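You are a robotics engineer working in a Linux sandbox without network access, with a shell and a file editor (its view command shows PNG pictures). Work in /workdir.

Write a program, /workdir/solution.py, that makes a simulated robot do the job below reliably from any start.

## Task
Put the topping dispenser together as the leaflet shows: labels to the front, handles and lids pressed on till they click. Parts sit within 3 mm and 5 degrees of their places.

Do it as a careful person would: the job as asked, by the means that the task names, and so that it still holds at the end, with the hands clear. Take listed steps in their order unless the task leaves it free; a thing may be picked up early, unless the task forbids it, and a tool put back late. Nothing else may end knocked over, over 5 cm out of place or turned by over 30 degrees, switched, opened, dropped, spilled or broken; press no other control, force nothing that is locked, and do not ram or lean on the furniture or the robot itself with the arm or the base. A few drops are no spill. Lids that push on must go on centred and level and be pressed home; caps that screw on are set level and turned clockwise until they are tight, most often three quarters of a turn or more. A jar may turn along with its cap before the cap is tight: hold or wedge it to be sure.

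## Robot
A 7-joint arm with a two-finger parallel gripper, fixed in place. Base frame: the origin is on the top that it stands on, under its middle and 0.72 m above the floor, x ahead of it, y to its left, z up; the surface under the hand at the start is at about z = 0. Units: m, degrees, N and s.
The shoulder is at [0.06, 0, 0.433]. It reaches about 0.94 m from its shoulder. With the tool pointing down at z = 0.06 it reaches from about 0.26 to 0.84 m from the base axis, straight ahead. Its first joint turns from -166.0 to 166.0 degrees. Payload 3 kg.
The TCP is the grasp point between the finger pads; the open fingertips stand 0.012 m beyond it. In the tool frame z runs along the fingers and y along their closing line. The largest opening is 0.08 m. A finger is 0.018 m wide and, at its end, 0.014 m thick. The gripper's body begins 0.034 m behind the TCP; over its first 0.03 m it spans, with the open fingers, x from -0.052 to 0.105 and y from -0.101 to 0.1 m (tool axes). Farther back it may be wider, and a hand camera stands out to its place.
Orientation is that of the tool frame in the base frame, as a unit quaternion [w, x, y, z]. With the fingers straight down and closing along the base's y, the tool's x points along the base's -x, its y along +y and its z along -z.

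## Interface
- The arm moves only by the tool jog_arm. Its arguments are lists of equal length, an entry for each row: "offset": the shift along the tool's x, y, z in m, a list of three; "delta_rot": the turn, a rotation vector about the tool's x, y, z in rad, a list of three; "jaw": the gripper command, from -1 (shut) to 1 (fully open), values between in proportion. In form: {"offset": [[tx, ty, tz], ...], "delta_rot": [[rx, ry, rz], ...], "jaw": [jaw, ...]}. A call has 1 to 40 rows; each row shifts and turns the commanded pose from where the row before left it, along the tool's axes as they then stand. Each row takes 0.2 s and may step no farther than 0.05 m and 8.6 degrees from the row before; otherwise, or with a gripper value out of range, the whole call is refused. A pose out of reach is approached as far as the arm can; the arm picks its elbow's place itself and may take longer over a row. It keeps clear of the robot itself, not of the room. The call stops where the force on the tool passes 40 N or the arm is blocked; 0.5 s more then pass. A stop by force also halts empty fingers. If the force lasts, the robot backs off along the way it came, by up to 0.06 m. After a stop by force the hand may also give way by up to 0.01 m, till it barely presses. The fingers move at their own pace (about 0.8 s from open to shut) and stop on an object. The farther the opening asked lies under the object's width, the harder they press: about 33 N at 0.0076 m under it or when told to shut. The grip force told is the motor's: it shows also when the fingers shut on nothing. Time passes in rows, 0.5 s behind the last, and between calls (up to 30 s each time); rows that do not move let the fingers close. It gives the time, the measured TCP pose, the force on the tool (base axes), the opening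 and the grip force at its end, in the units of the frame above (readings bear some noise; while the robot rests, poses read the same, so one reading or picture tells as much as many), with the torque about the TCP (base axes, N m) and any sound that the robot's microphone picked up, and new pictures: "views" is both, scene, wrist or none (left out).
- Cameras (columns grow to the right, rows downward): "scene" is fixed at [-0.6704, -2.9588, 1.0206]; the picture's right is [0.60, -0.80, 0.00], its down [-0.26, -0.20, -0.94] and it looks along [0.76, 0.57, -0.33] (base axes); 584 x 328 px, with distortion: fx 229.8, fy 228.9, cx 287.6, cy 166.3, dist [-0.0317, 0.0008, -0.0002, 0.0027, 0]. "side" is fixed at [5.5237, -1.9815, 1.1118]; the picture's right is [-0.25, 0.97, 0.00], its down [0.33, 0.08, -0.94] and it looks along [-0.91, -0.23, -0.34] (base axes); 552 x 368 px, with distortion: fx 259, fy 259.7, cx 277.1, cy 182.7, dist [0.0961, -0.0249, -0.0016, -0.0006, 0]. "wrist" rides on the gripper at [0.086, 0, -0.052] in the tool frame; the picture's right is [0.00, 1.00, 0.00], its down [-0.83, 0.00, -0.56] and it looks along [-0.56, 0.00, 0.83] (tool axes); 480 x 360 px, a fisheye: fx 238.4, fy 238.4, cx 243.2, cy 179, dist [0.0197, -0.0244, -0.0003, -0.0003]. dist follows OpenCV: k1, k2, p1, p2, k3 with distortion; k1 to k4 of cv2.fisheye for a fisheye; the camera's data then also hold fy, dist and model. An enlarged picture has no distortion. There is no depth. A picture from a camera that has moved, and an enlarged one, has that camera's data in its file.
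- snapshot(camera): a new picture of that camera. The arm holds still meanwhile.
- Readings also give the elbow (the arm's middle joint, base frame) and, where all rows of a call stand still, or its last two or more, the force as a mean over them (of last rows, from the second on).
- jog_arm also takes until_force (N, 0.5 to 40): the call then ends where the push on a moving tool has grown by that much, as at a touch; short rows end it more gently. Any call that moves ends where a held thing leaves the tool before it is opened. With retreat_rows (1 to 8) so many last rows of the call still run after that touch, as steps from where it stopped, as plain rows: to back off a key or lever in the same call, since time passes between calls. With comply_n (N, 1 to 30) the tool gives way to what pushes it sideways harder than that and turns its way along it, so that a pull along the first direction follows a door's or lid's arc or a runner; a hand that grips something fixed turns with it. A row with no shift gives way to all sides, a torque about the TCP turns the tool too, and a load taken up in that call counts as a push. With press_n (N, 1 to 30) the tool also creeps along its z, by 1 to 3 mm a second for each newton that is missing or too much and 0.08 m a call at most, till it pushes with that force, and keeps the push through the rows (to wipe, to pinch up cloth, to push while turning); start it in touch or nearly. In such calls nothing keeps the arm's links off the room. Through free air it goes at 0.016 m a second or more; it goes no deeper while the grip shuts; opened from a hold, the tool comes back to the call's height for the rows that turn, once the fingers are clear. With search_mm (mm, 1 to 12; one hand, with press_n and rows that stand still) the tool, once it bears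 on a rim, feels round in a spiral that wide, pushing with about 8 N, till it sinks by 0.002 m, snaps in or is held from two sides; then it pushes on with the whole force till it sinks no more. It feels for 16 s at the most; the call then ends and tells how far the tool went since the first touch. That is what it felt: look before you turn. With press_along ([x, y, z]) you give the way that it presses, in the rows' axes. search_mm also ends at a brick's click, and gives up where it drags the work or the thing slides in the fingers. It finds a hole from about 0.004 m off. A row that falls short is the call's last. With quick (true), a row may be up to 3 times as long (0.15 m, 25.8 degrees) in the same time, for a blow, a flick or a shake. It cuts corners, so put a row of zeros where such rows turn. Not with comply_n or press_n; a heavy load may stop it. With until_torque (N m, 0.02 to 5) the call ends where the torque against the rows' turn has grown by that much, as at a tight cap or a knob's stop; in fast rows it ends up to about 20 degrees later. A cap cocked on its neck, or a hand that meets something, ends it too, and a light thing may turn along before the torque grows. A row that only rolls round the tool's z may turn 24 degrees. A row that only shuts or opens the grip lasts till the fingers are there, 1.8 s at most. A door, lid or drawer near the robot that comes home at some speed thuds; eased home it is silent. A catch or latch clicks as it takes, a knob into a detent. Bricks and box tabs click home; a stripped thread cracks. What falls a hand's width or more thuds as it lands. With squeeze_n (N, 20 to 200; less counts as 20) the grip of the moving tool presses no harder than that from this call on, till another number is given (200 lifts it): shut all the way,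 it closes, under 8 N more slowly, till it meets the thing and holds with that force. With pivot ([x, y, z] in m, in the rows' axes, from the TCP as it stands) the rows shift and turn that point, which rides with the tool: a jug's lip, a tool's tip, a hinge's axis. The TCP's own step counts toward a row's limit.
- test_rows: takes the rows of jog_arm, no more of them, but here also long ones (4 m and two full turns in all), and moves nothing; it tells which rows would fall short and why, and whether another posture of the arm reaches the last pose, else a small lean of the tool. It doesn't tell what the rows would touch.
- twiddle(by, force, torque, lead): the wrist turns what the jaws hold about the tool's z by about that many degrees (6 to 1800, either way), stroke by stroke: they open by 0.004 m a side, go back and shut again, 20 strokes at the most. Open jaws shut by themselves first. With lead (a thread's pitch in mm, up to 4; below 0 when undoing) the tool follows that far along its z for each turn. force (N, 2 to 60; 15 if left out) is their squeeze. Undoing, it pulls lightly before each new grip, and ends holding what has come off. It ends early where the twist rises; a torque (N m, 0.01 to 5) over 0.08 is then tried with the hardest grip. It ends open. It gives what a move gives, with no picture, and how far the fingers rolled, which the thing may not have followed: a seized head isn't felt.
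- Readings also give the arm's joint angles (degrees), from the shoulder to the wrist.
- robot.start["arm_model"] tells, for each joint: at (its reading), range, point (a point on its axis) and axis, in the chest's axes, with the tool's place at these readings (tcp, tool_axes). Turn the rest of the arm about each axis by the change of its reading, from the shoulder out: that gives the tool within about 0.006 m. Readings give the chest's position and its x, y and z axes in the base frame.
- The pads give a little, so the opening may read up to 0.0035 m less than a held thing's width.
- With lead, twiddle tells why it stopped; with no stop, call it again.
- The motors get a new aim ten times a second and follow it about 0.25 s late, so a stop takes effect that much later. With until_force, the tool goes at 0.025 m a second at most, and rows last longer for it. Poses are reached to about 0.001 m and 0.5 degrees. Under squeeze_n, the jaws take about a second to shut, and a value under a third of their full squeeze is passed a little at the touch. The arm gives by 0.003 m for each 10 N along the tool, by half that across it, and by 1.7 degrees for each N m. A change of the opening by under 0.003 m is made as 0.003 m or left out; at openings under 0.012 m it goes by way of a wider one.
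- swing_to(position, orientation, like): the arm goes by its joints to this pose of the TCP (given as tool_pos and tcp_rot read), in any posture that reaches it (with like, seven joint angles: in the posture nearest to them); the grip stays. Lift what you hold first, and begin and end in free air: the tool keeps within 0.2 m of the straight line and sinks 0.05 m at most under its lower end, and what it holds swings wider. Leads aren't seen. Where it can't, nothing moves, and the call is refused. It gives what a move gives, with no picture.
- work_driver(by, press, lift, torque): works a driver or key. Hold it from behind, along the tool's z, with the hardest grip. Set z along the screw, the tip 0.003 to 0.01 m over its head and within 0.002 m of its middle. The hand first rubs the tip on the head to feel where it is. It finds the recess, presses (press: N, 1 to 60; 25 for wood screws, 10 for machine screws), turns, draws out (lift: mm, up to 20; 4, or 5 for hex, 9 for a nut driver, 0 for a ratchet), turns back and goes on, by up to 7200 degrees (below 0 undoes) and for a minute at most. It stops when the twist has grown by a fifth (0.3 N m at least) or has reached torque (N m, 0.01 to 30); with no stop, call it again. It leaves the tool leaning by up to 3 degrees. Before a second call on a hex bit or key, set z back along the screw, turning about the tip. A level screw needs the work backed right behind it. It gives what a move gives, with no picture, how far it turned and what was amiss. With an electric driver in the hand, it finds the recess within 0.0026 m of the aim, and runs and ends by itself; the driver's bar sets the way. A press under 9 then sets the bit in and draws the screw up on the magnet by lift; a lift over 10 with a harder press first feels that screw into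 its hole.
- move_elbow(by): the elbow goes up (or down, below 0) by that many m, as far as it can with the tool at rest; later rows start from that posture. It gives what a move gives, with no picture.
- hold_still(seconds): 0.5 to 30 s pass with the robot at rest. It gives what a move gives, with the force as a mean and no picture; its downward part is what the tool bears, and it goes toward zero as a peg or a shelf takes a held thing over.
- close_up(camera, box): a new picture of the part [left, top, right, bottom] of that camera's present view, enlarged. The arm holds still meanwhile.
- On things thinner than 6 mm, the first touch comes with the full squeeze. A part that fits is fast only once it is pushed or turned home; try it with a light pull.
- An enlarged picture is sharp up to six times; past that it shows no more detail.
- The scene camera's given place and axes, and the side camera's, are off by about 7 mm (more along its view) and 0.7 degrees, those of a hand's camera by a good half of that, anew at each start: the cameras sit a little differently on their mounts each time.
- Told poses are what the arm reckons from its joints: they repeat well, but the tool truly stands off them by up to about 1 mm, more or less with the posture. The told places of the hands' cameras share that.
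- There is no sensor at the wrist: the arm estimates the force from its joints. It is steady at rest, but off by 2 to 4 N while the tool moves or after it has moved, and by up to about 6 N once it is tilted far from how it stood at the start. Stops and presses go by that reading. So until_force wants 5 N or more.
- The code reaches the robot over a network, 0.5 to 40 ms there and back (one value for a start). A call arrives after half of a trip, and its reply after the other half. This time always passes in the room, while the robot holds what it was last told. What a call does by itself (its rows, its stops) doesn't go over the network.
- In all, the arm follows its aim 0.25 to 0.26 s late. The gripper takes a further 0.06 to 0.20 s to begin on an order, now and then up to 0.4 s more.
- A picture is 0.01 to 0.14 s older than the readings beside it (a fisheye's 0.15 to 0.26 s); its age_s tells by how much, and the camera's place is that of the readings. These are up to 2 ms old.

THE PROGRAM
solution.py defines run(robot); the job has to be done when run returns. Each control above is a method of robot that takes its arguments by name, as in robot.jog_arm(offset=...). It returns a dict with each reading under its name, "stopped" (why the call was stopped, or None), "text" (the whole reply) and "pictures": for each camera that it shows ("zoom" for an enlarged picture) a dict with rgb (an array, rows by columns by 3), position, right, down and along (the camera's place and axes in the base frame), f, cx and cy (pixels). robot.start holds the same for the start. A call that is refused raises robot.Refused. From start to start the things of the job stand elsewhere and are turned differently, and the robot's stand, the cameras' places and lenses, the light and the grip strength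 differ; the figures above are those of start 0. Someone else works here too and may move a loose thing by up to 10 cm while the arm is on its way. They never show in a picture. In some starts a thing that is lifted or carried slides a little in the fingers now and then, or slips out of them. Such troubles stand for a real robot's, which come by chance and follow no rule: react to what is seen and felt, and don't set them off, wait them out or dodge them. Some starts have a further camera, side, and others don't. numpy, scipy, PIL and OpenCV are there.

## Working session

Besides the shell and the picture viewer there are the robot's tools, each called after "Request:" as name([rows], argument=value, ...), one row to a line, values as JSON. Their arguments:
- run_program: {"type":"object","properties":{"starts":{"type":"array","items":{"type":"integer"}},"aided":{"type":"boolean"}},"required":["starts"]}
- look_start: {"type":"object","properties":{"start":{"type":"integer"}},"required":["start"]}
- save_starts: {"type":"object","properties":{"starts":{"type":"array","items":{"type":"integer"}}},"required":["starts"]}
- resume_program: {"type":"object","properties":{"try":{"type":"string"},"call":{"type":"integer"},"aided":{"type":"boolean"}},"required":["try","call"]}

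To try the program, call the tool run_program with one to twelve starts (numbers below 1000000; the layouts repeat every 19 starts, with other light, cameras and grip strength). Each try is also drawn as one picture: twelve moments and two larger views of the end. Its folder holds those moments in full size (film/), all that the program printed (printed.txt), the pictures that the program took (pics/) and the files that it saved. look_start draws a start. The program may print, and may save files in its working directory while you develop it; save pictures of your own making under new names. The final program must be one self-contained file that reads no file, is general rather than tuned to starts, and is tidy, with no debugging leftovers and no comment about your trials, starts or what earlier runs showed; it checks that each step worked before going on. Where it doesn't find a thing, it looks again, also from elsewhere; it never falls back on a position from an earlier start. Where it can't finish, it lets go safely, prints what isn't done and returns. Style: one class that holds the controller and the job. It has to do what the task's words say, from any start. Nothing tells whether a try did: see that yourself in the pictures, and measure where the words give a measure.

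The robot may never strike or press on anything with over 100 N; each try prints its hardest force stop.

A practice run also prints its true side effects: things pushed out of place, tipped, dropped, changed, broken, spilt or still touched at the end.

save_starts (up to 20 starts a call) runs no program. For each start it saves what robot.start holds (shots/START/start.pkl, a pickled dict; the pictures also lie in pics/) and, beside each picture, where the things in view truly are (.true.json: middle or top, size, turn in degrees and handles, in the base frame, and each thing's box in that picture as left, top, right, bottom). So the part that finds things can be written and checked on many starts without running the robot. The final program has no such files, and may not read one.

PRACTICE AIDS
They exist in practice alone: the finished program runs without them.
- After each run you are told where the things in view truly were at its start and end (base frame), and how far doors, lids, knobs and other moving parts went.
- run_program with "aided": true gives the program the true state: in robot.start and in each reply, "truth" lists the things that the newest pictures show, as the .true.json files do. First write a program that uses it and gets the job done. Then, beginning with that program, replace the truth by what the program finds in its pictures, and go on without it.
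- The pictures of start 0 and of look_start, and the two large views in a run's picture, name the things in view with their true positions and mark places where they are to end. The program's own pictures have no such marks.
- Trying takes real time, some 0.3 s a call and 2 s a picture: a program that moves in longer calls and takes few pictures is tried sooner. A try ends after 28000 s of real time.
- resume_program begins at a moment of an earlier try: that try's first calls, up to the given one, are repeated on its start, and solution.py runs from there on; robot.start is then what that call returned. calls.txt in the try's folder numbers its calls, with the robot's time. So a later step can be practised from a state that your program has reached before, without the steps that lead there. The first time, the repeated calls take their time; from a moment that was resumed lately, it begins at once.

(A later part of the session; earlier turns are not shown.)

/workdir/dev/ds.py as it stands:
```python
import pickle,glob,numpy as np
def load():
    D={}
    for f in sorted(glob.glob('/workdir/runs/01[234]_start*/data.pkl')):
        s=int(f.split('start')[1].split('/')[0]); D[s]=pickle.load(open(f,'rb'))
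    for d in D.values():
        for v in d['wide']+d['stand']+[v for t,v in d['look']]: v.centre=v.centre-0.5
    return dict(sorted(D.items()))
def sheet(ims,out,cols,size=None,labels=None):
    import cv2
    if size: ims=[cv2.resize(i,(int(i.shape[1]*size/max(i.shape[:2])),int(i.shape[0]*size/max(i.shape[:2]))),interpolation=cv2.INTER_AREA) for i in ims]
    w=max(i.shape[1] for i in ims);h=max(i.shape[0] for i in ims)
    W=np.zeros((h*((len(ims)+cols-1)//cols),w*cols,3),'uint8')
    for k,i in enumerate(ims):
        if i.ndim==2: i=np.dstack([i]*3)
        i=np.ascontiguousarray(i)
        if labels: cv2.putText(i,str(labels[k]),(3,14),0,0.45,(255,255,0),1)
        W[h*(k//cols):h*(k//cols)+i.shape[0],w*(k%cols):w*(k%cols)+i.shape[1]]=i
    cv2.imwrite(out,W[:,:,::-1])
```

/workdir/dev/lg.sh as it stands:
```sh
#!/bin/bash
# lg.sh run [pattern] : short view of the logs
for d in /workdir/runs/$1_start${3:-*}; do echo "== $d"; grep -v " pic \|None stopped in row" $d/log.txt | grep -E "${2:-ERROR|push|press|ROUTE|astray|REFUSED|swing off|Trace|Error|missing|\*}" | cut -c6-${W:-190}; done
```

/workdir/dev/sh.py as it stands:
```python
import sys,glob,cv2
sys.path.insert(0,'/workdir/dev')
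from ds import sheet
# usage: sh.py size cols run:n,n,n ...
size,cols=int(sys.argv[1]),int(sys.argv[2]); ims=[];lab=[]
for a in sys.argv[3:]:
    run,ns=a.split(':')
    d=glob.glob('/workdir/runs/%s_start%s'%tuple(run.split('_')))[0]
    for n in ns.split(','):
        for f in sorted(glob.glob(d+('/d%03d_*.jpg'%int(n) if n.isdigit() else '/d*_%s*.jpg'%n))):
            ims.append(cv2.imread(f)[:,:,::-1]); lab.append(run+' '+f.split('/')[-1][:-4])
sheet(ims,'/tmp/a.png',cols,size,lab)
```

```bash
cd /workdir && W=200 dev/lg.sh 024 "." 6 | awk '$1>=622 && $1<=690' | grep -v test | cut -c1-180; W=200 dev/lg.sh 024 "." 16 | awk '($1>=360 && $1<=390) || ($1>=846 && $1<=900)' | grep -v "test\|snag"| cut -c1-180;  W=200 dev/lg.sh 024 "." 4 | awk '($1>=670 && $1<=715)' | grep -v "test\|snag"| cut -c1-180
```

```text
 622 look hopper 0.827 [-0.1 -0.2 0.1 0 0 0] T[-0.4 -0.3 -0.5] y-179.9 t0
 622 side 0 0.29 0.011
 628 look hopper 0.697 [0.5 0.7 0.4 0 0 0.1] T[0.1 0.4 -0.1] y-179.8 t0
 628 side 180 0.406 0.14
 628 label (0) T[0.1 0.4 -0.5] y0.2 t0
 628 PLAN hopper 1 hopper move 40 96.54 [0.294 -42.78 0.08 -77.22 -0 40.00]
 639 creep (27 [33.00 29.00 24.00 19.00 15.00 15.00 15.00])
 646 look hopper 0.924 [-0.5 -0.2 0.1 0 0 -0.1] T[-0.3 0.1 -0.4] y0.1 t0
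 655 ERROR hopper 1 the hand can't get down to the hopper
 658 label (0) T[-0.3 0.1 -0.5] y0.1 t0
 658 PLAN hopper 1 hopper move 40 146.29 [0.294 -42.78 0.08 -77.22 -0 40.00]
 660 creep (28 [14.00 14.00 14.00 16.00 21.00 26.00 31.00])
 669 creep (27 [32.00 29.00 24.00 19.00 15.00 15.00 15.00])
 676 look hopper 0.913 [0.2 -0.1 -0.2 0 0 -0] T[-0.2 0 -0.7] y0.1 t0
 683 ERROR hopper 1 the hand can't get down to the hopper
 687 label (0) T[-0.2 0 -0.5] y0.1 t0
 687 PLAN hopper 1 hopper move 40 195.63 [0.294 -42.78 0.08 -77.22 -0 40.00]
 689 creep (28 [14.00 14.00 14.00 16.00 21.00 26.00 31.00])
 360 look wheel 0.721 [0.3 -0.9 0 0 0 -0] T[0.3 -1.60 -0.2] y-0.1 t90
 362 width 0.0068 [0.18 -1.50 2.23]
 364 creep (27 [5.00 8.00 12.00 16.00 20.00 20.00 20.00])
 370 grip wheel 0.576 [-0.2 -0.5 1.50 -0.5 -1.90 -0.1] 0.749 [1.60 -0.5 1.30 -0.1 -3.80 -0.1] T[0.8 -0.3 -0.7] y0.2 t87
 370 mate chute 0.862 [0.2 -0.3 0.2 0 0 0.4] 0.863 [0.2 -0.3 0.2 0 0 0.4] T[0.1 -1.20 -0.3] y0.3 t0
 378 grip wheel 0.788 [0.1 -0.1 1.50 -0.5 -1.20 -0.1] 0.788 [0.1 -0.1 1.50 -0.5 -1.20 -0.1] T[0.1 -1.20 0.7] y-0.1 t89
 378 mate chute 0.974 [-0.1 -0.1 -0.1 0 0 0.1] 0.974 [-0.1 -0.1 -0.1 0 0 0.1] T[0.3 -1.10 -0.4] y0.4 t0
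 378 ERROR wheel 0 the wheel has slid too far in the fingers
 383 creep (27 [24.00 21.00 20.00 18.00 14.00 9.00 7.00])
 390 grip wheel 0.778 [0.3 -0.3 0.4 0.3 0.1 0.1] 0.8 [0.3 -0.3 0.3 0.4 0.1 0.1] T[1.10 -2.00 -0] y0.2 t86
 846 creep None
 846 NO ROUTE [0.37 27.78 0.33 99.39 0.103 0.051] [0.221 27.77 0.16 99.38 0 10.00]
 846 ERROR hopper 1 the arm can't get there
 851 label (0) T[-0.2 -0.8 -0.5] y0.1 t0
 851 PLAN hopper 1 hopper move 40 50.72 [0.258 16.17 0.08 -106.17 -0 40.00]
 859 creep (24 [33.00 29.00 24.00 19.00 15.00 15.00])
 866 look hopper 0.869 [-0.1 0.2 0.5 0 0 -0.1] T[-0.3 -0.6 -0] y0.0 t0
 873 look hopper 0.88 [-0.6 0.5 0.5 0 0 0] T[-0.9 -0.1 -0] y0.0 t0
 875 width 0.0561 [0 -1.37 2.12]
 876 creep (10 [10.00 10.00 10.00])
 878 ERROR hopper 1 the arm was stopped
 880 DROPPED hopper [0.298 0.082 0.03] T[24.80 -4.40 28.60] y0.2 t3
 882 creep (22 [17.00 17.00 20.00 25.00 30.00 33.00])
 886   * thud stopped in row 18: the held thing left the tool; the commanded pose is now the measured on [-2.10 -2.40 -0.9]
 886 ERROR hopper 1 the arm was stopped
 677 look hopper 0.865 [0 -0.4 -0.7 0 0 0] T[-1.50 -0.1 -1.20] y-0.1 t0
 679 width 0.0559 [1.24 -2.15 1.48]
 680 creep (35 [10.00 10.00 10.00 14.00 18.00 22.00 26.00 26.00 26.00])
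 689 elbow (0.1 -7.40 36.20 153.00 17.30 41.40 31.40)
 689 grip hopper 0.438 [2.20 0.8 -0.3 -0.4 1.00 -0.3] 0.486 [11.40 -0.4 -7.70 0.2 20.70 -0] T[-1.20 1.00 -0.3] y-0.3 t0
 689 mate chute 0.816 [-1.60 -0.6 0.2 0 0 0.1] 0.844 [-1.70 -0.3 -0.8 0 0 0.2] T[-1.20 0.6 -0.9] y-0.6 t0
 689 ERROR hopper 1 the hopper has slid too far in the fingers
 694 creep (37 [32.00 29.00 26.00 24.00 20.00 15.00 13.00 10.00 10.00 11.00])
 704 elbow (-10.30 17.10 -2.30 161.00 -60.60 10.40 -11.60)
 704 grip hopper 0.298 [-1.60 0.2 -0.5 0.2 -1.40 0.1] 0.868 [-10.90 1.60 8.20 -0.2 -20.90 -0] T[4.00 7.40 6.90] y-0.4 t0
 708 put hopper [-0.1 0.4 -0.7 -0 0 0.1] [-0.23 -2.51 3.00]
 713 label (0) T[-1.10 0.8 -0.5] y0.0 t0
 713 PLAN hopper 1 hopper fit -10 7.00 [0.387 37.52 0.23 42.92 -0 -10.00]
```

```bash
cd /workdir && awk '$2>=640 && $2<=658' runs/024_start6/log.txt | cut -c1-220; awk '$2>=872 && $2<=900' runs/024_start16/log.txt | cut -c1-220;  awk '$2>=688 && $2<=706' runs/024_start4/log.txt | grep pic; ls runs/024_start16/film
```

```text
 742  646 look hopper 0.924 [-0.5 -0.2 0.1 0 0 -0.1] T[-0.3 0.1 -0.4] y0.1 t0
 742  646    pic 54
 746  655 ERROR hopper 1 the hand can't get down to the hopper
 747  658 label (0) T[-0.3 0.1 -0.5] y0.1 t0
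 748  658 PLAN hopper 1 hopper move 40 146.29 [0.294 -42.78 0.08 -77.22 -0 40.00]
 916  873 look hopper 0.88 [-0.6 0.5 0.5 0 0 0] T[-0.9 -0.1 -0] y0.0 t0
 916  873    pic 65
 918  875 width 0.0561 [0 -1.37 2.12]
 920  876 test every row is in reach
 920  876 creep (10 [10.00 10.00 10.00])
 922  878   * None stopped in row 9: the force on the tool passed its limit at 40 N (the readings are from af [-0.4 -1.10 0.7]
 922  878 ERROR hopper 1 the arm was stopped
 923  880 DROPPED hopper [0.298 0.082 0.03] T[24.80 -4.40 28.60] y0.2 t3
 925  882 test every row is in reach
 925  882 creep (22 [17.00 17.00 20.00 25.00 30.00 33.00])
 928  886   * thud stopped in row 18: the held thing left the tool; the commanded pose is now the measured on [-2.10 -2.40 -0.9]
 928  886 ERROR hopper 1 the arm was stopped
 787  689    pic 56
 801  704    pic 57
00_0s.png
01_43s.png
02_89s.png
03_135s.png
04_193s.png
05_276s.png
06_437s.png
07_606s.png
08_794s.png
09_929s.png
10_1093s.png
11_1231s.png
```

```bash
cd /workdir && python3 dev/sh.py 420 4 024_16:65 024_16:66 024_4:56 024_4:57; awk '$2>=886 && $2<=960' runs/024_start16/log.txt | grep -v "test\|pic" | cut -c1-150 | head -20; awk '$2>=644 && $2<=660' runs/024_start6/calls.txt; ls runs/024_start16/pics | wc -l
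```

```text
 928  886   * thud stopped in row 18: the held thing left the tool; the commanded pose is now the measured on [-2.10 -2.40 -0.9]
 928  886 ERROR hopper 1 the arm was stopped
 940  902 still lid 3 0.899
 952  912 study hopper 0.713 1.00
 952  912 side 90 0.921 0.00518
 952  912 side 180 0.239 0.00437
 953  912 found hopper orange 0.815 [0.52 0.142 0.028] T[-0 -1.10 -0.1] y107.4 t90
 953  912 PLAN hopper 1 hopper move 36 51.79 [0.43 18.42 0.08 71.58 0 -54.00]
 958  922 look hopper 0.806 [-0.1 -0.1 0.5 0 0 -0.1] T[-0 -1.30 0.4] y107.2 t90
 963  930 look hopper 0.736 [0.9 0.6 0.5 -0 -0 0.1] T[0.8 -0.7 0.5] y107.3 t90
 965  932 width 0.0561 [-0.23 -2.56 3.60]
 966  934 creep (23 [5.00 8.00 9.00 10.00 10.00 11.00])
 974  942 elbow (-24.70 34.30 26.60 138.60 74.80 40.70 -163.50)
 976  944 grip hopper 0.543 [0.2 -0.4 -1.50 -0.1 -0.1 0.1] 0.791 [1.30 -0.5 -0.9 -0 -0 0.1] T[0.3 -1.50 0.7] y-0.1 t0
 981  948   * None stopped in row 10: the force on the tool changed by as much as was asked; the commanded po [-1.57 -1.94 4.30]
 981  948 put hopper [1.40 -0.7 -0.2 0.1 -0.1 0.3] [-1.57 -1.94 4.30]
369 646.1 s jog_arm
370 646.2 s close_up
371 647.8 s jog_arm
372 651.8 s jog_arm
373 652.5 s jog_arm
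374 653.2 s jog_arm
375 654.0 s jog_arm
376 654.8 s jog_arm
377 656.1 s jog_arm
378 658.2 s jog_arm
238
```

View /tmp/a.png

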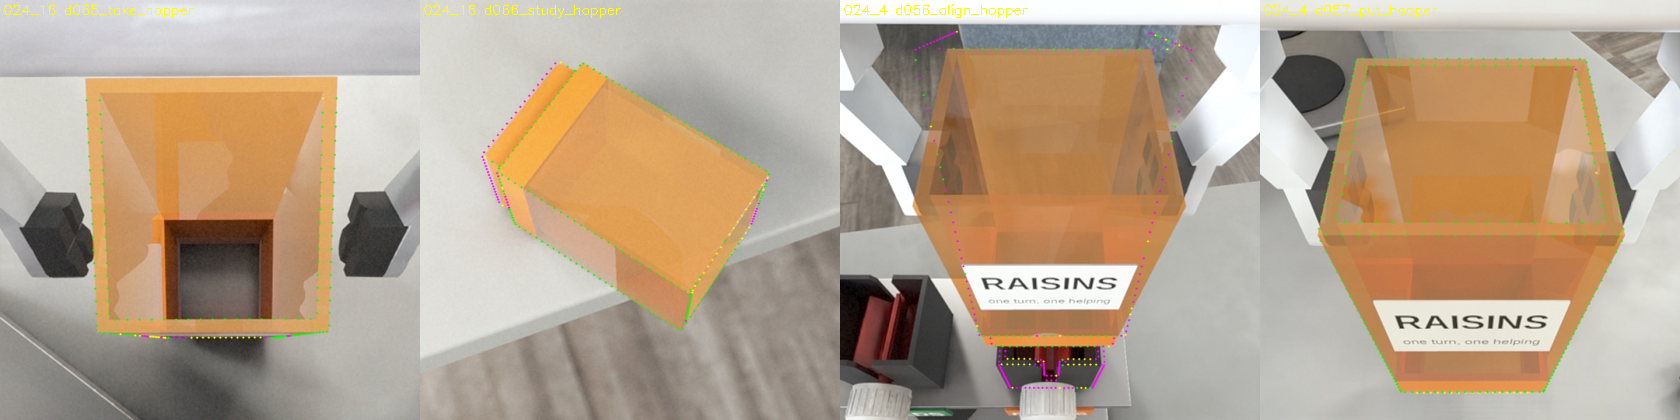

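```bash
cd /workdir; ls; wc -l src/*.py
```

```text
bak
dev
pics
runs
shots
solution.py
src
start0
   67 src/a_head.py
   38 src/b_init.py
  210 src/c_geom.py
  119 src/d_shapes.py
  114 src/e_fit.py
  145 src/f_find.py
  268 src/g_plan.py
  321 src/h_look.py
  246 src/i_grasp.py
  221 src/j_act.py
 1749 total
```

```bash
cd /workdir; cat src/a_head.py src/b_init.py src/c_geom.py
```

```text
"""Assembles the topping dispenser with one arm and its wrist camera."""
import itertools
import re
from types import SimpleNamespace

import cv2
import numpy as np
from scipy import ndimage
from scipy.sparse.csgraph import dijkstra
from scipy.spatial import ConvexHull
from scipy.spatial.distance import cdist
from scipy.spatial.transform import Rotation

MM = 0.001


class DispenserJob:
    """Controller and job. Poses are 4x4 matrices in the base frame, in metres and degrees."""

    CELL = 0.004
    CREEP = 0.015
    BLOCKED = 150
    STANDOFF = 22
    PLAY = 2.2 * MM
    GIVE = 0.3 * MM
    SIDES = ("left", "right")
    ROUNDS = ((0.36, 0), (0.46, -20), (0.3, 20))
    DOWN = np.diag([-1.0, 1.0, -1.0, 1.0])
    LENS = np.array([[0.0, -0.8270, -0.5622, 0.086],
                     [1.0, 0.0, 0.0, 0.0],
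                     [0.0, -0.5622, 0.8270, -0.052],
                     [0.0, 0.0, 0.0, 1.0]])

    # Boxes round each kind of thing: x, y and z limits in mm, and a turn about x in degrees.
    BOUNDS = {
        "stand": [(-105, 105, -40, 63, 0, 105, 0), (-105, 105, -63, 63, 0, 9, 0)],
        "leaflet": [(-212, 212, -86, -76, -48, 260, -30), (-212, 212, 0, 97, 0, 160, 0)],
        "robot": [(-200, 60, -150, 200, 0, 20, 0), (-160, 68, -105, 105, 0, 100, 0), (-150, 78, -35, 35, 100, 520, 0),
                  (-150, 62, -62, 62, 100, 520, 0), (-150, 35, -90, 90, 100, 520, 0)],
        "chute": [(-28, 28, -28, 28, 28, 84, 0), (-22, 22, -22, 22, 0, 28, 0)],
        "wheel": [(-20, 20, -16, 30, -18, 18, 0), (-6, 6, -39, 39, -6, 6, 0)],
        "handle": [(-16, 16, -10, 10, -16, 16, 0)],
        "hopper": [(-28, 28, -28, 28, 0, 95, 0)],
        "lid": [(-28, 28, -28, 28, 0, 10, 0), (-9, 9, -9, 9, 10, 26, 0)],
    }
    # The parts in the leaflet's order. onto, place (mm), way and depth (mm) tell what each goes onto,
    # where, from which side and how far in. twins gives the axis and the step (degrees) of the turns
    # that leave it the same. patch is the height and radius (mm) of its patch of colour. rests lists
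    # which of its directions may point up on the table: the first as it is to be fitted.
    PARTS = {
        "chute": SimpleNamespace(
            colours=("black", "black"), onto="stand", place=(0, 2.65, 77), way=(0, 0, -1), depth=28,
            twins=("z", 180), patch=(48, 34), rests=[(0, 0, 1), (1, 0, 0), (0, 1, 0), (0, 0, -1)]),
        "wheel": SimpleNamespace(
            colours=("red", "red"), onto="chute", place=(0, -7, 53), way=(0, 0, -1), depth=49,
            twins=("y", 1), patch=(18, 24), rests=[(0, 0, 1)]),
        "handle": SimpleNamespace(
            colours=("white", "white"), onto="wheel", place=(0, -36.3, 0), way=(0, 1, 0), depth=13,
            twins=("y", 1), patch=(12, 17), rests=[(0, 0, 1), (0, -1, 0), (0, 1, 0)]),
        "hopper": SimpleNamespace(
            colours=("green", "orange"), onto="chute", place=(0, 0, 74), way=(0, 0, -1), depth=10,
            twins=("z", 360), patch=(50, 36), rests=[(0, 0, 1), (1, 0, 0), (0, 0, -1)]),
        "lid": SimpleNamespace(
            colours=("black", "black"), onto="hopper", place=(0, 0, 88), way=(0, 0, -1), depth=7,
            twins=("z", 90), patch=(10, 32), rests=[(0, 0, 1), (0, 0, -1), (0.62, 0, -0.78)]),
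    }

    def __init__(self, robot):
        self.robot = robot
        self.heard = ""
        self.jaw = 1.0
        self.note(robot.start)
        arm = robot.start["arm_model"]
        chest = np.array(robot.start["chest position"])
        self.joint_points = np.array(arm["point"]) + chest
        self.joint_axes = np.array(arm["axis"]) / np.linalg.norm(arm["axis"], axis=1, keepdims=True)
        self.joint_zero = np.radians(arm["at"])
        self.joint_range = np.radians(arm["range"])
        self.joint_range[3, 1] += np.radians(7)  # the arm gains this much by swinging its elbow out
        self.tool_zero = self.tool.copy()
        self.shoulder = self.joint_points[1]
        self.wide = self.read_picture(robot.start["pictures"]["wrist"])
        self.mount = np.eye(4)

        self.shapes = self.make_shapes()
        self.stand = self.thing("stand", None, self.shift(z=-1.0))
        self.stand_known = False
        self.things = [self.thing("robot", None, self.shift(*self.shoulder[:2])), self.stand]
        self.held = None
        self.grip = None
        self.width = 0.0
        self.taken_at = None
        self.rounds = itertools.cycle(self.ROUNDS)
        self.colours = self.PARTS["hopper"].colours
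        self.table = list(self.block((-0.05, 0.05), (-0.05, 0.05), [0])[:, :2])
        self.lost_at = None
        self.searches = len(self.ROUNDS)
        self.failed = []

    @staticmethod
    def thing(kind, colour, pose, slot=None):
        """fronts lists the turns about z that may bring its label to the front; leaning: it lies on something."""
        fronts = [0, 90, 180, 270] if kind == "hopper" else [0]
        return SimpleNamespace(kind=kind, colour=colour, pose=pose, slot=slot, fronts=fronts, leaning=False)

    # ------------------------------------------------------------------ poses

    @staticmethod
    def shift(x=0.0, y=0.0, z=0.0):
        pose = np.eye(4)
        pose[:3, 3] = x, y, z
        return pose

    @staticmethod
    def turn(axis, degrees):
        pose = np.eye(4)
        pose[:3, :3] = Rotation.from_euler(axis, degrees, degrees=True).as_matrix()
        return pose

    @staticmethod
    def screw(step):
        """The pose given by a shift and a rotation vector."""
        pose = np.eye(4)
        pose[:3, :3] = Rotation.from_rotvec(step[3:]).as_matrix()
        pose[:3, 3] = step[:3]
        return pose

    @staticmethod
    def between(a, b):
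        """The shift and rotation vector that lead from a to b, in the axes of a."""
        step = np.linalg.solve(a, b)
        return np.r_[step[:3, 3], Rotation.from_matrix(step[:3, :3]).as_rotvec()]

    @classmethod
    def gap(cls, a, b):
        """Distance and angle between two poses."""
        step = cls.between(a, b)
        return np.linalg.norm(step[:3]), np.degrees(np.linalg.norm(step[3:]))

    @staticmethod
    def apply(pose, points):
        return points @ pose[:3, :3].T + pose[:3, 3]

    def tool_pose(self, place, yaw, tilt=0.0):
        """Fingers down, the camera looking toward yaw; a positive tilt lifts the camera's side."""
        return self.shift(*place) @ self.turn("z", yaw) @ self.DOWN @ self.turn("y", tilt)

    def to_polar(self, pose):
        """Radius, bearing and height about the first joint, the wrist's twist and its lean."""
        x, y = pose[:2, 3] - self.shoulder[:2]
        bearing = np.degrees(np.arctan2(y, x))
        upright = Rotation.from_matrix((pose @ self.DOWN)[:3, :3])
        quat = upright.as_quat()
        yaw = np.degrees(2 * np.arctan2(quat[2], quat[3]))
        lean = (Rotation.from_euler("z", -yaw, degrees=True) * upright).as_rotvec(degrees=True)
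        twist = (yaw - bearing + 135) % 360 - 135
        return np.array([np.hypot(x, y), bearing, pose[2, 3], twist, lean[0], lean[1]])

    def from_polar(self, polar):
        radius, bearing, height, twist, lean_x, lean_y = polar
        lean = self.screw(np.radians([0, 0, 0, lean_x, lean_y, 0]))
        return (self.shift(*self.shoulder[:2], height) @ self.turn("z", bearing)
                @ self.shift(radius) @ self.turn("z", twist) @ lean @ self.DOWN)

    # ------------------------------------------------------------- kinematics

    def forward(self, angles):
        """Tool poses, joint points and joint axes for rows of joint angles in radians."""
        frame = np.tile(np.eye(4), (len(angles), 1, 1))
        points, axes = [], []
        for point, axis, change in zip(self.joint_points, self.joint_axes,
                                       (angles - self.joint_zero).T):
            points.append(frame[:, :3, :3] @ point + frame[:, :3, 3])
            axes.append(frame[:, :3, :3] @ axis)
            joint = np.tile(np.eye(4), (len(angles), 1, 1))
            joint[:, :3, :3] = Rotation.from_rotvec(change[:, None] * axis).as_matrix()
            joint[:, :3, 3] = point - joint[:, :3, :3] @ point
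            frame = frame @ joint
        return frame @ self.tool_zero, np.stack(points, 1), np.stack(axes, 1)

    def postures(self, poses):
        """Elbow-up joint angles for the poses, and the room left to the limits (degrees)."""
        poses = np.array(poses)
        polar = np.array([self.to_polar(pose) for pose in poses])
        angles = np.radians(np.tile([0.0, 15, 0, 125, 0, 40, 0], (len(poses), 1)))
        angles[:, 0] = np.radians(polar[:, 1])
        angles[:, 6] = -np.radians(polar[:, 3])
        low, high = self.joint_range.T
        for index in range(50):
            tool, points, axes = self.forward(angles)
            turn = poses[:, :3, :3] @ tool[:, :3, :3].transpose(0, 2, 1)
            error = np.c_[poses[:, :3, 3] - tool[:, :3, 3],
                          0.3 * Rotation.from_matrix(turn).as_rotvec()]
            jacobian = np.concatenate([np.cross(axes, tool[:, None, :3, 3] - points), 0.3 * axes], 2)
            inverse = jacobian @ np.linalg.inv(jacobian.transpose(0, 2, 1) @ jacobian + 4e-4 * np.eye(6))
            ease = -0.2 * angles * [0, 0, 1, 0, 0.5, 0, 0] * (index < 40)
            error -= np.einsum("nij,ni->nj", jacobian, ease)
            step = np.einsum("nij,nj->ni", inverse, error) + ease
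            angles = np.clip(angles + np.clip(step, -0.25, 0.25), low, high)
        room = np.degrees(np.minimum(angles - low, high - angles)) * [1, 1, 1, 2, 1, 1, 0.5]
        room = np.minimum(room.min(1), np.degrees(angles[:, 3]) - 35)
        reached = np.linalg.norm(error, axis=1) < MM
        return angles, np.where(reached, room, -1.0)

    # ----------------------------------------------------------------- motion

    def note(self, reply):
        """Takes in the readings of a reply."""
        w, x, y, z = reply["tcp_rot"]
        self.reading = reply
        self.tool = self.shift(*reply["tool_pos"])
        self.tool[:3, :3] = Rotation.from_quat([x, y, z, w]).as_matrix()
        self.force = np.array(reply.get("mean force", reply["wrist_force"]))
        self.heard += str(reply.get("heard", ""))
        if "heard" in reply["text"] or reply["stopped"]: self.log("  *", reply.get("heard"), str(reply["stopped"])[:90], self.force)  #D

    def rows(self, path):
        """The rows that lead from the first of the poses through the others."""
        steps = np.array([self.between(a, b) for a, b in zip(path, path[1:])])
        return {"offset": steps[:, :3].tolist(), "delta_rot": steps[:, 3:].tolist(), "jaw": [self.jaw] * len(steps)}

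    def jog(self, path, rest=0, **options):
        """Runs through the poses and then rests for some rows. False if the arm was stopped or fell short."""
        path = [self.tool, *path]
        path += path[-1:] * rest
        for first in range(0, len(path) - 1, 40):
            batch = path[first:first + 41]
            self.note(self.robot.jog_arm(**self.rows(batch), **options))
            if self.reading["stopped"] or self.gap(self.tool, batch[-1])[0] > 0.02:
                if not self.reading["stopped"]: self.log("SHORT", self.gap(self.tool, batch[-1]), self.to_polar(self.tool), self.reading["text"][:200])  #D
                return False
        return True

    def move(self, path, rest=0):
        """Like jog, but a stop is an error."""
        arrived = self.jog(path, rest)
        if self.reading["stopped"]:
            raise RuntimeError("the arm was stopped")
        return arrived

    def line(self, start, goal, step=0.02):
        distance, angle = self.gap(start, goal)
        count = int(max(distance / step, angle / 6)) + 1
        whole = self.between(start, goal)
        return [start @ self.screw(whole * (index + 1) / count) for index in range(count)]

    def arc(self, start, goal, stride=None):
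        """A path round the base: rows that start and end gently, or a few long strides."""
        a, b = self.to_polar(start), self.to_polar(goal)
        span = np.abs(b - a)
        length = np.linalg.norm([span[0], np.radians(span[1]) * max(a[0], b[0]), span[2]])
        angle = np.linalg.norm([abs(b[1] + b[3] - a[1] - a[3]), span[4], span[5]])
        count = int(1.6 * max(length / 0.045, angle / 8, span[3] / 12)) + 1
        shares = 0.5 - 0.5 * np.cos(np.pi * np.arange(1, count + 1) / count)
        if stride:
            shares = np.linspace(0, 1, int(length / stride) + 2)[1:]
        return [self.from_polar(a + (b - a) * share) for share in shares]

    def settle(self, goal, within=0.3 * MM):
        """Steps to the goal until the readings agree with it."""
        for _ in range(4):
            distance, angle = self.gap(self.tool, goal)
            if distance < within and angle < 0.15 + within * 200:
                return True
            self.move(self.line(self.tool, goal), rest=3)
        return self.gap(self.tool, goal)[0] < within + MM

    def set_jaw(self, opening):
        """Opens or shuts the fingers to an opening in metres."""
        self.jaw = float(np.clip(opening / 0.04 - 1, -1, 1))
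        self.jog([], rest=4)

    # --------------------------------------------------------------- pictures

    def read_picture(self, picture):
        pose = self.shift(*picture["position"])
        axes = np.column_stack([picture["right"], picture["down"], picture["along"]])
        pose[:3, :3] = Rotation.from_matrix(axes).as_matrix()
        return SimpleNamespace(rgb=picture["rgb"], told=pose, f=picture["f"],
                               centre=np.array([picture["cx"], picture["cy"]]) - 0.5,
                               dist=picture["dist"] if picture.get("model") == "fisheye" else None,
                               tool=self.tool.copy(), opening=self.reading["grip_width"])

    def snapshot(self):
        return self.read_picture(self.robot.snapshot(camera="wrist")["pictures"]["wrist"])

    def close_up(self, points):
        """An enlarged picture that holds the points."""
        wide = SimpleNamespace(**{**vars(self.wide), "told": self.tool @ self.LENS})
        pixels = self.project(wide, points)
        size = np.array(self.wide.rgb.shape[1::-1])
        low, high = np.clip(pixels.min(0), 0, size), np.clip(pixels.max(0), 0, size)
        half = np.clip((high - low) / 2, 38, 150)
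        middle = np.clip((low + high) / 2, half, size - half)
        box = [int(value) for value in (*(middle - half), *(middle + half))]
        return self.coarser(self.read_picture(self.robot.close_up(camera="wrist", box=box)["pictures"]["zoom"]), points)

    def coarser(self, view, points):
        """The view with no more pixels for each millimetre than the shapes are true to."""
        factor = 4.0 / MM * np.linalg.norm(points.mean(0) - self.eye(view)) / view.f
        if factor < 0.95:
            view.rgb = cv2.resize(view.rgb, None, fx=factor, fy=factor, interpolation=cv2.INTER_AREA)
            view.f, view.centre = view.f * factor, (view.centre + 0.5) * factor - 0.5
        return view

    def project(self, view, points):
        camera = view.told @ self.mount
        local = (points - camera[:3, 3]) @ camera[:3, :3]
        if view.dist is None:
            return view.centre + view.f * local[..., :2] / np.maximum(local[..., 2:], 1e-3)
        radius = np.linalg.norm(local[..., :2], axis=-1, keepdims=True) + 1e-9
        angle = np.minimum(np.arctan2(radius, local[..., 2:]), 1.4)
        bent = angle * np.polyval([*view.dist[::-1], 1], angle ** 2)
        return view.centre + view.f * bent * local[..., :2] / radius
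```

```bash
cd /workdir; cat src/g_plan.py
```

```text
    # -------------------------------------------------------------- clearance

    def boxes(self, kind, poses):
        """Centres, axes (as rows) and half sizes of the boxes round a thing, for each of the poses."""
        rows = np.array(self.BOUNDS[kind], float)
        limits = rows[:, :6].reshape(-1, 3, 2) * MM
        frames = np.array([self.turn("x", row[6]) @ self.shift(*box.mean(1)) for row, box in zip(rows, limits)])
        return self.placed_boxes(np.asarray(poses)[:, None] @ frames, np.diff(limits)[..., 0] / 2)

    def hand_at(self, poses, opening, first=0):
        limits = self.hand_boxes(opening)[first:] * MM
        frames = np.array([self.shift(*box.mean(1)) for box in limits])
        return self.placed_boxes(np.asarray(poses)[:, None] @ frames, np.diff(limits)[..., 0] / 2)

    def laden(self, poses, opening):
        """The boxes round the hand and round what it holds."""
        hand = self.hand_at(poses, opening)
        if not self.held:
            return hand
        return [np.concatenate(pair, 1) for pair in zip(hand, self.boxes(self.held.kind, poses @ self.grip))]

    @staticmethod
    def placed_boxes(frames, halves):
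        centres = frames[..., :3, 3]
        return centres, frames[..., :3, :3].swapaxes(-1, -2), np.broadcast_to(halves, centres.shape)

    @staticmethod
    def lowest(boxes):
        centres, axes, halves = boxes
        return (centres[..., 2] - (np.abs(axes[..., 2]) * halves).sum(-1)).min(1)

    def separation(self, boxes, thing):
        """For each row of boxes, at least how far it is from the thing."""
        centres, axes, halves = boxes
        others, other_axes, other_halves = (part[0] for part in self.boxes(thing.kind, [thing.pose]))
        offsets = others - centres[:, :, None]
        gaps = (np.linalg.norm(offsets, axis=3) - np.linalg.norm(halves, axis=2)[..., None]
                - np.linalg.norm(other_halves, axis=1))
        row, box, other = np.nonzero(gaps < 0.08)
        own, their = axes[row, box], other_axes[other]
        tests = np.concatenate([own, their, np.cross(own[:, :, None], their[:, None]).reshape(-1, 9, 3)], 1)
        sizes = np.linalg.norm(tests, axis=2)
        spans = (np.abs(tests @ offsets[row, box, other, :, None])
                 - np.abs(tests @ own.swapaxes(1, 2)) @ halves[row, box, :, None]
                 - np.abs(tests @ their.swapaxes(1, 2)) @ other_halves[other, :, None])[..., 0]
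        gaps[row, box, other] = np.where(sizes > 0.01, spans / np.maximum(sizes, 0.01), -1).max(1, initial=-1)
        return gaps.min((1, 2))

    def others(self, *skip):
        return [thing for thing in self.things if not any(thing is one for one in (self.held, *skip))]

    def gaps(self, angles, opening, things):
        """For each row of joint angles, how far the hand, its load and the forearm stay from each thing."""
        poses, points, axes = self.forward(angles)
        wrist, across = points[:, 5], axes[:, 5]
        forearm = points[:, 3] - wrist
        forearm -= across * (forearm * across).sum(1, keepdims=True)
        forearm /= np.linalg.norm(forearm, axis=1, keepdims=True)
        frame = np.stack([across, forearm, np.cross(across, forearm)], 1)
        arm = (np.stack([wrist, wrist + 0.2 * forearm], 1), np.stack([frame, frame], 1),
               np.broadcast_to([[0.1, 0.05, 0.05], [0.08, 0.15, 0.06]], (len(wrist), 2, 3)))
        hand = self.laden(poses, opening)
        both = [np.concatenate(pair, 1) for pair in zip(hand, arm)]
        return np.array([self.separation(hand if thing.kind == "robot" else both, thing) for thing in things]).T

    def clearance(self, poses, opening, things):
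        """The gaps to the things at each tool pose, and the room left in the joints."""
        angles, room = self.postures(poses)
        return self.gaps(angles, opening, things), room

    # ----------------------------------------------------------------- travel

    def opening(self):
        return self.width if self.held else max(self.reading["grip_width"], 0.04 * (self.jaw + 1))

    def inside(self, places):
        """How far the places lie inside the area that the things were found on, and so on the table."""
        sides = ConvexHull(self.table).equations
        return -(places[..., :2] @ sides[:, :2].T + sides[:, 2]).max(-1)

    def astray(self):
        """Whether the elbow has wandered off to a side."""
        return np.abs(np.degrees(self.postures([self.tool])[0][0]) - self.reading["joint angles"]).max() > 25

    def high_way(self, goal):
        """The lowest way to the goal over everything, or None: tool poses for the way up and joint
        angles for the way across."""
        a, b = self.to_polar(self.tool), self.to_polar(goal)
        for extra, radii in itertools.product(np.arange(0, 0.4, 0.04), ((0, 1), (0.34, 0.62))):
            vias = [self.from_polar([np.clip(end[0], *radii), end[1], max(a[2], b[2]) + extra, *end[3:]])
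                    for end in (a, b)]
            up, down = self.arc(self.tool, vias[0]), self.arc(vias[1], goal)
            angles, room = self.postures([self.tool, *up, vias[1], *down])
            count = len(up) + 1
            if (room[count - 1:count + 1] < np.minimum(15, room[[0, -1]] - 1)).any() or room[count:].min() <= 0:
                continue
            stops = self.postures(self.arc(*vias, 0.45))[0]
            across = np.vstack([np.linspace(*ends, 8) for ends in zip([angles[count - 1], *stops], stops)])
            angles = np.vstack([angles[:count], across, angles[count:]])
            gaps = self.gaps(angles, self.opening(), self.others())
            need = np.full(gaps.shape, 0.025)
            for leg, end, via in ((slice(count), 0, a), (slice(count + len(across), None), -1, b)):
                plumb = radii[0] < via[0] < radii[1]
                need[leg] = np.minimum(MM if plumb else 0.015, gaps[end] - 2 * MM)
            if (gaps > need).all() and self.lowest(self.laden(self.forward(across)[0], 0.08)).min() > 0.115:
                return up, stops
        return None

    def swing(self, angles):
        """Goes by the joints, which keeps the elbow from wandering off to a side."""
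        pose = self.forward(angles[None])[0][0]
        x, y, z, w = Rotation.from_matrix(pose[:3, :3]).as_quat().tolist()
        try:
            self.note(self.robot.swing_to(position=pose[:3, 3].tolist(), orientation=[w, x, y, z],
                                          like=np.degrees(angles).tolist()))
        except self.robot.Refused as error:
            self.log("REFUSED", error)  #D
            self.jog(self.arc(self.tool, pose), rest=2)
        if self.reading["stopped"]:
            raise RuntimeError("the arm was stopped")

    def fly(self, goal):
        """Goes to the goal through the free air over everything. False if it doesn't get there."""
        way = self.high_way(goal)
        if way is None:
            self.log("NO ROUTE", self.to_polar(self.tool), self.to_polar(goal))  #D
            return False
        up, stops = way
        if self.gap(self.tool, up[-1])[0] > 3 * MM and not self.move(up):
            return False
        if self.astray():
            higher = self.shift(z=np.clip(0.42 - self.tool[2, 3], 0, 0.08)) @ self.tool
            self.move(self.line(self.tool, higher))
            self.swing(self.postures([higher])[0][0])
        for angles in stops:
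            self.swing(angles)
        return self.move(self.arc(self.tool, goal), rest=3)

    def headroom(self, poses, goal):
        """The poses, each as low as the hand and its load may pass there on their way to the goal."""
        def gaps(tools):
            boxes = self.laden(tools, self.opening())
            return np.array([self.lowest(boxes), *(self.separation(boxes, thing) for thing in self.others()[1:])]).T

        ends = np.array([self.tool, goal])
        away = np.linalg.norm(poses[:, None, :2, 3] - ends[:, :2, 3], axis=2, keepdims=True)
        margins = (gaps(ends) + 0.2 * away).min(1).clip(8 * MM, 0.02)
        poses = poses.copy()
        poses[:, 2, 3] = 0.45
        for step in 0.22 / 2 ** np.arange(7):
            poses[(gaps(self.shift(z=-step) @ poses) > margins).all(1), 2, 3] -= step
        floor = np.full(len(poses), 0.0 if self.held else ends[:, 2, 3].min())
        floor[[0, -1]] = ends[:, 2, 3]
        poses[:, 2, 3] = np.maximum(poses[:, 2, 3], floor)
        return poses

    def trace(self, stations, goal):
        """Tool poses for the rows of a slow way through the stations, as low as can be."""
        polar = [self.to_polar(self.tool)]
        for station in stations[1:]:
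            count = max(abs(station[3:] - polar[-1][3:]).max() / 8, 2)
            polar += list(np.linspace(polar[-1], station, int(count) + 1)[1:])
        poses = self.headroom(np.array([self.from_polar(row) for row in polar]), goal)
        heights, order = ndimage.maximum_filter1d(poses[:, 2, 3], 3), np.arange(len(poses))
        poses[:, 2, 3] = (heights - 0.05 * np.abs(order - order[:, None])).max(1)
        return [row for ends in zip([self.tool, *poses], [*poses, goal]) for row in self.line(*ends, self.CREEP)]

    def snag(self, way):
        """The first pose on the way at which the arm would touch something or fall short, or None."""
        way = way[::-len(way) // 40][::-1]
        close = self.clearance(way, self.opening(), self.others()[1:])[0].min(1) < 2 * MM
        if close.any():
            return way[close.argmax()]
        reply = self.robot.test_rows(**self.rows([self.tool, *way]))
        self.log("test", reply["text"][:150])  #D
        row = re.search(r"row (\d+)", reply.get("would fall short") or "")
        return way[int(row[1]) - 1] if row else None

    def low_way(self, goal):
        """Tool poses for a way to the goal on which a part that slips out falls least far, or None."""
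        start, end = self.to_polar(self.tool), self.to_polar(goal)
        places = np.vstack([self.tool[:3, 3], self.level(0)[::7, ::7].reshape(-1, 3), goal[:3, 3]])[:, :2]
        away = np.linalg.norm(places[:, None] - places[[0, -1]], axis=2)
        near = away.sum(1) < away[0, 1] + 0.22
        places, away = places[near], away[near] + 1e-6
        x, y = (places - self.shoulder[:2]).T
        polar = start + away[:, :1] / away.sum(1, keepdims=True) * (end - start)
        polar[-1] = end
        polar[:, 0], polar[:, 1] = np.hypot(x, y), np.degrees(np.arctan2(y, x))
        poses = self.headroom(np.array([self.from_polar(row) for row in polar]), goal)
        gaps, room = self.clearance(poses, self.opening(), self.others())
        costs = (0.03 + self.lowest(self.laden(poses, self.opening())) + 2 * (0.03 - self.inside(places)).clip(0)
                 + 0.02 * (10 - room).clip(0) + (room < 0) + 3 * (gaps[:, 0] < 0.015) + 3 * (gaps.min(1) < 2 * MM))
        lengths = cdist(poses[:, :3, 3], poses[:, :3, 3]) * (cdist(places, places) < 0.042)
        for _ in range(5):
            before = dijkstra(lengths * (costs + costs[:, None]), indices=len(places) - 1, return_predecessors=True)[1]
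            stations = [0]
            while before[stations[-1]] >= 0:
                stations.append(before[stations[-1]])
            way = self.trace(polar[stations], goal)
            snag = self.snag(way)
            if snag is None:
                return way
            self.log("snag", self.to_polar(snag))  #D
            costs += 3 * (np.linalg.norm(places - snag[:2, 3], axis=1) < 0.035)
        return None

    def creep(self, goal):
        """Goes to the goal slowly and low, between the things. False if it doesn't get there."""
        way = self.low_way(goal)
        self.log("creep", None if way is None else (len(way), np.array([pose[2, 3] for pose in way[::4]]) * 100 // 1))  #D
        return way is not None and self.move(way, rest=3)

    def perch(self, pose):
        """For a low pose close to the robot, where the arm can't rise, a pose farther out and over everything."""
        radius, bearing, height, twist = self.to_polar(pose)[:4]
        return self.from_polar([0.37, bearing, 0.33, twist, 0, 0]) if radius < 0.3 and height < 0.27 else None

    def travel(self, goal):
        """Brings the hand to the goal. False if there is no way."""
        leave, enter = self.perch(self.tool), self.perch(goal)
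        if self.held:
            return self.creep(goal) or self.fly(goal)
        if leave is not None:
            self.creep(leave)
        return enter is not None and self.fly(enter) and self.creep(goal) or self.fly(goal)

    def go(self, goal):
        arrived = self.travel(goal)
        if arrived and self.astray():
            self.note(self.robot.move_elbow(by=0.3))
            self.log("elbow", self.reading["joint angles"])  #D
        if not (arrived and self.settle(goal, 2 * MM)):
            raise RuntimeError("the arm can't get there")

    def screens(self, *skip):
        """The shapes and poses of what may hide other things."""
        held = [(self.shapes[self.held.kind], self.tool @ self.grip)] if self.held else []
        return [(self.shapes[thing.kind], thing.pose) for thing in self.others(*skip)[1:]] + (
            [] if any(self.held is one for one in skip) else held)

    def aim(self, target, yaw, tilt, height):
        """The tool pose at that height from which the camera looks at the target."""
        camera = self.tool_pose((0, 0, height), yaw, tilt) @ self.LENS
        spot = camera[:3, 3] + camera[:3, 2] * (target[2] - camera[2, 3]) / camera[2, 2]
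        return self.tool_pose(target - spot + (0, 0, height), yaw, tilt)

    def face(self, target, yaw=None, tilt=12, skip=(), normal=None):
        """Brings the camera to where it sees the target from above all that may stand about: looking about
        toward yaw if that is given, and from the front if it is a surface with a normal. False if it can't."""
        options = np.array(list(itertools.product(range(0, 360, 20), (-10, 0, 12, 25, 40), (0.3, 0.35, 0.42))))
        poses = [self.aim(target, *option) for option in options]
        gaps, room = self.clearance(poses, 0.08, self.others())
        twists = np.array([self.to_polar(pose)[3] for pose in [self.tool, *poses]])
        turns = np.abs(twists[1:] - twists[0]) / 6 if yaw is None else np.abs((options[:, 0] - yaw + 180) % 360 - 180)
        costs = turns + np.abs(options[:, 1] - tilt) + 200 * options[:, 2] + 3 * np.maximum(0, 25 - room)
        usable = (gaps.min(1) > 0.035) & (room > 14)
        near = target + 0.02 * np.vstack([np.eye(3), -np.eye(3)[:2]])
        if normal is not None:
            usable &= (np.array(poses) @ self.LENS)[:, :3, 2] @ normal < -0.24
            near -= np.outer((near - target) @ normal, normal)
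            near = np.vstack([near, target - (0, 0, 0.014)])
        order = np.flatnonzero(usable)[np.argsort(costs[usable])]
        eyes = (np.array(poses) @ self.LENS)[order, :3, 3]
        hidden = [np.any([self.blocked(*screen, near, eye) for screen in self.screens(*skip)], 0).sum() for eye in eyes]
        ranks = sorted(np.flatnonzero(np.less(hidden, 1 if normal is not None else 3)), key=hidden.__getitem__)
        return any(self.travel(poses[order[rank]]) for rank in ranks[:6])
```

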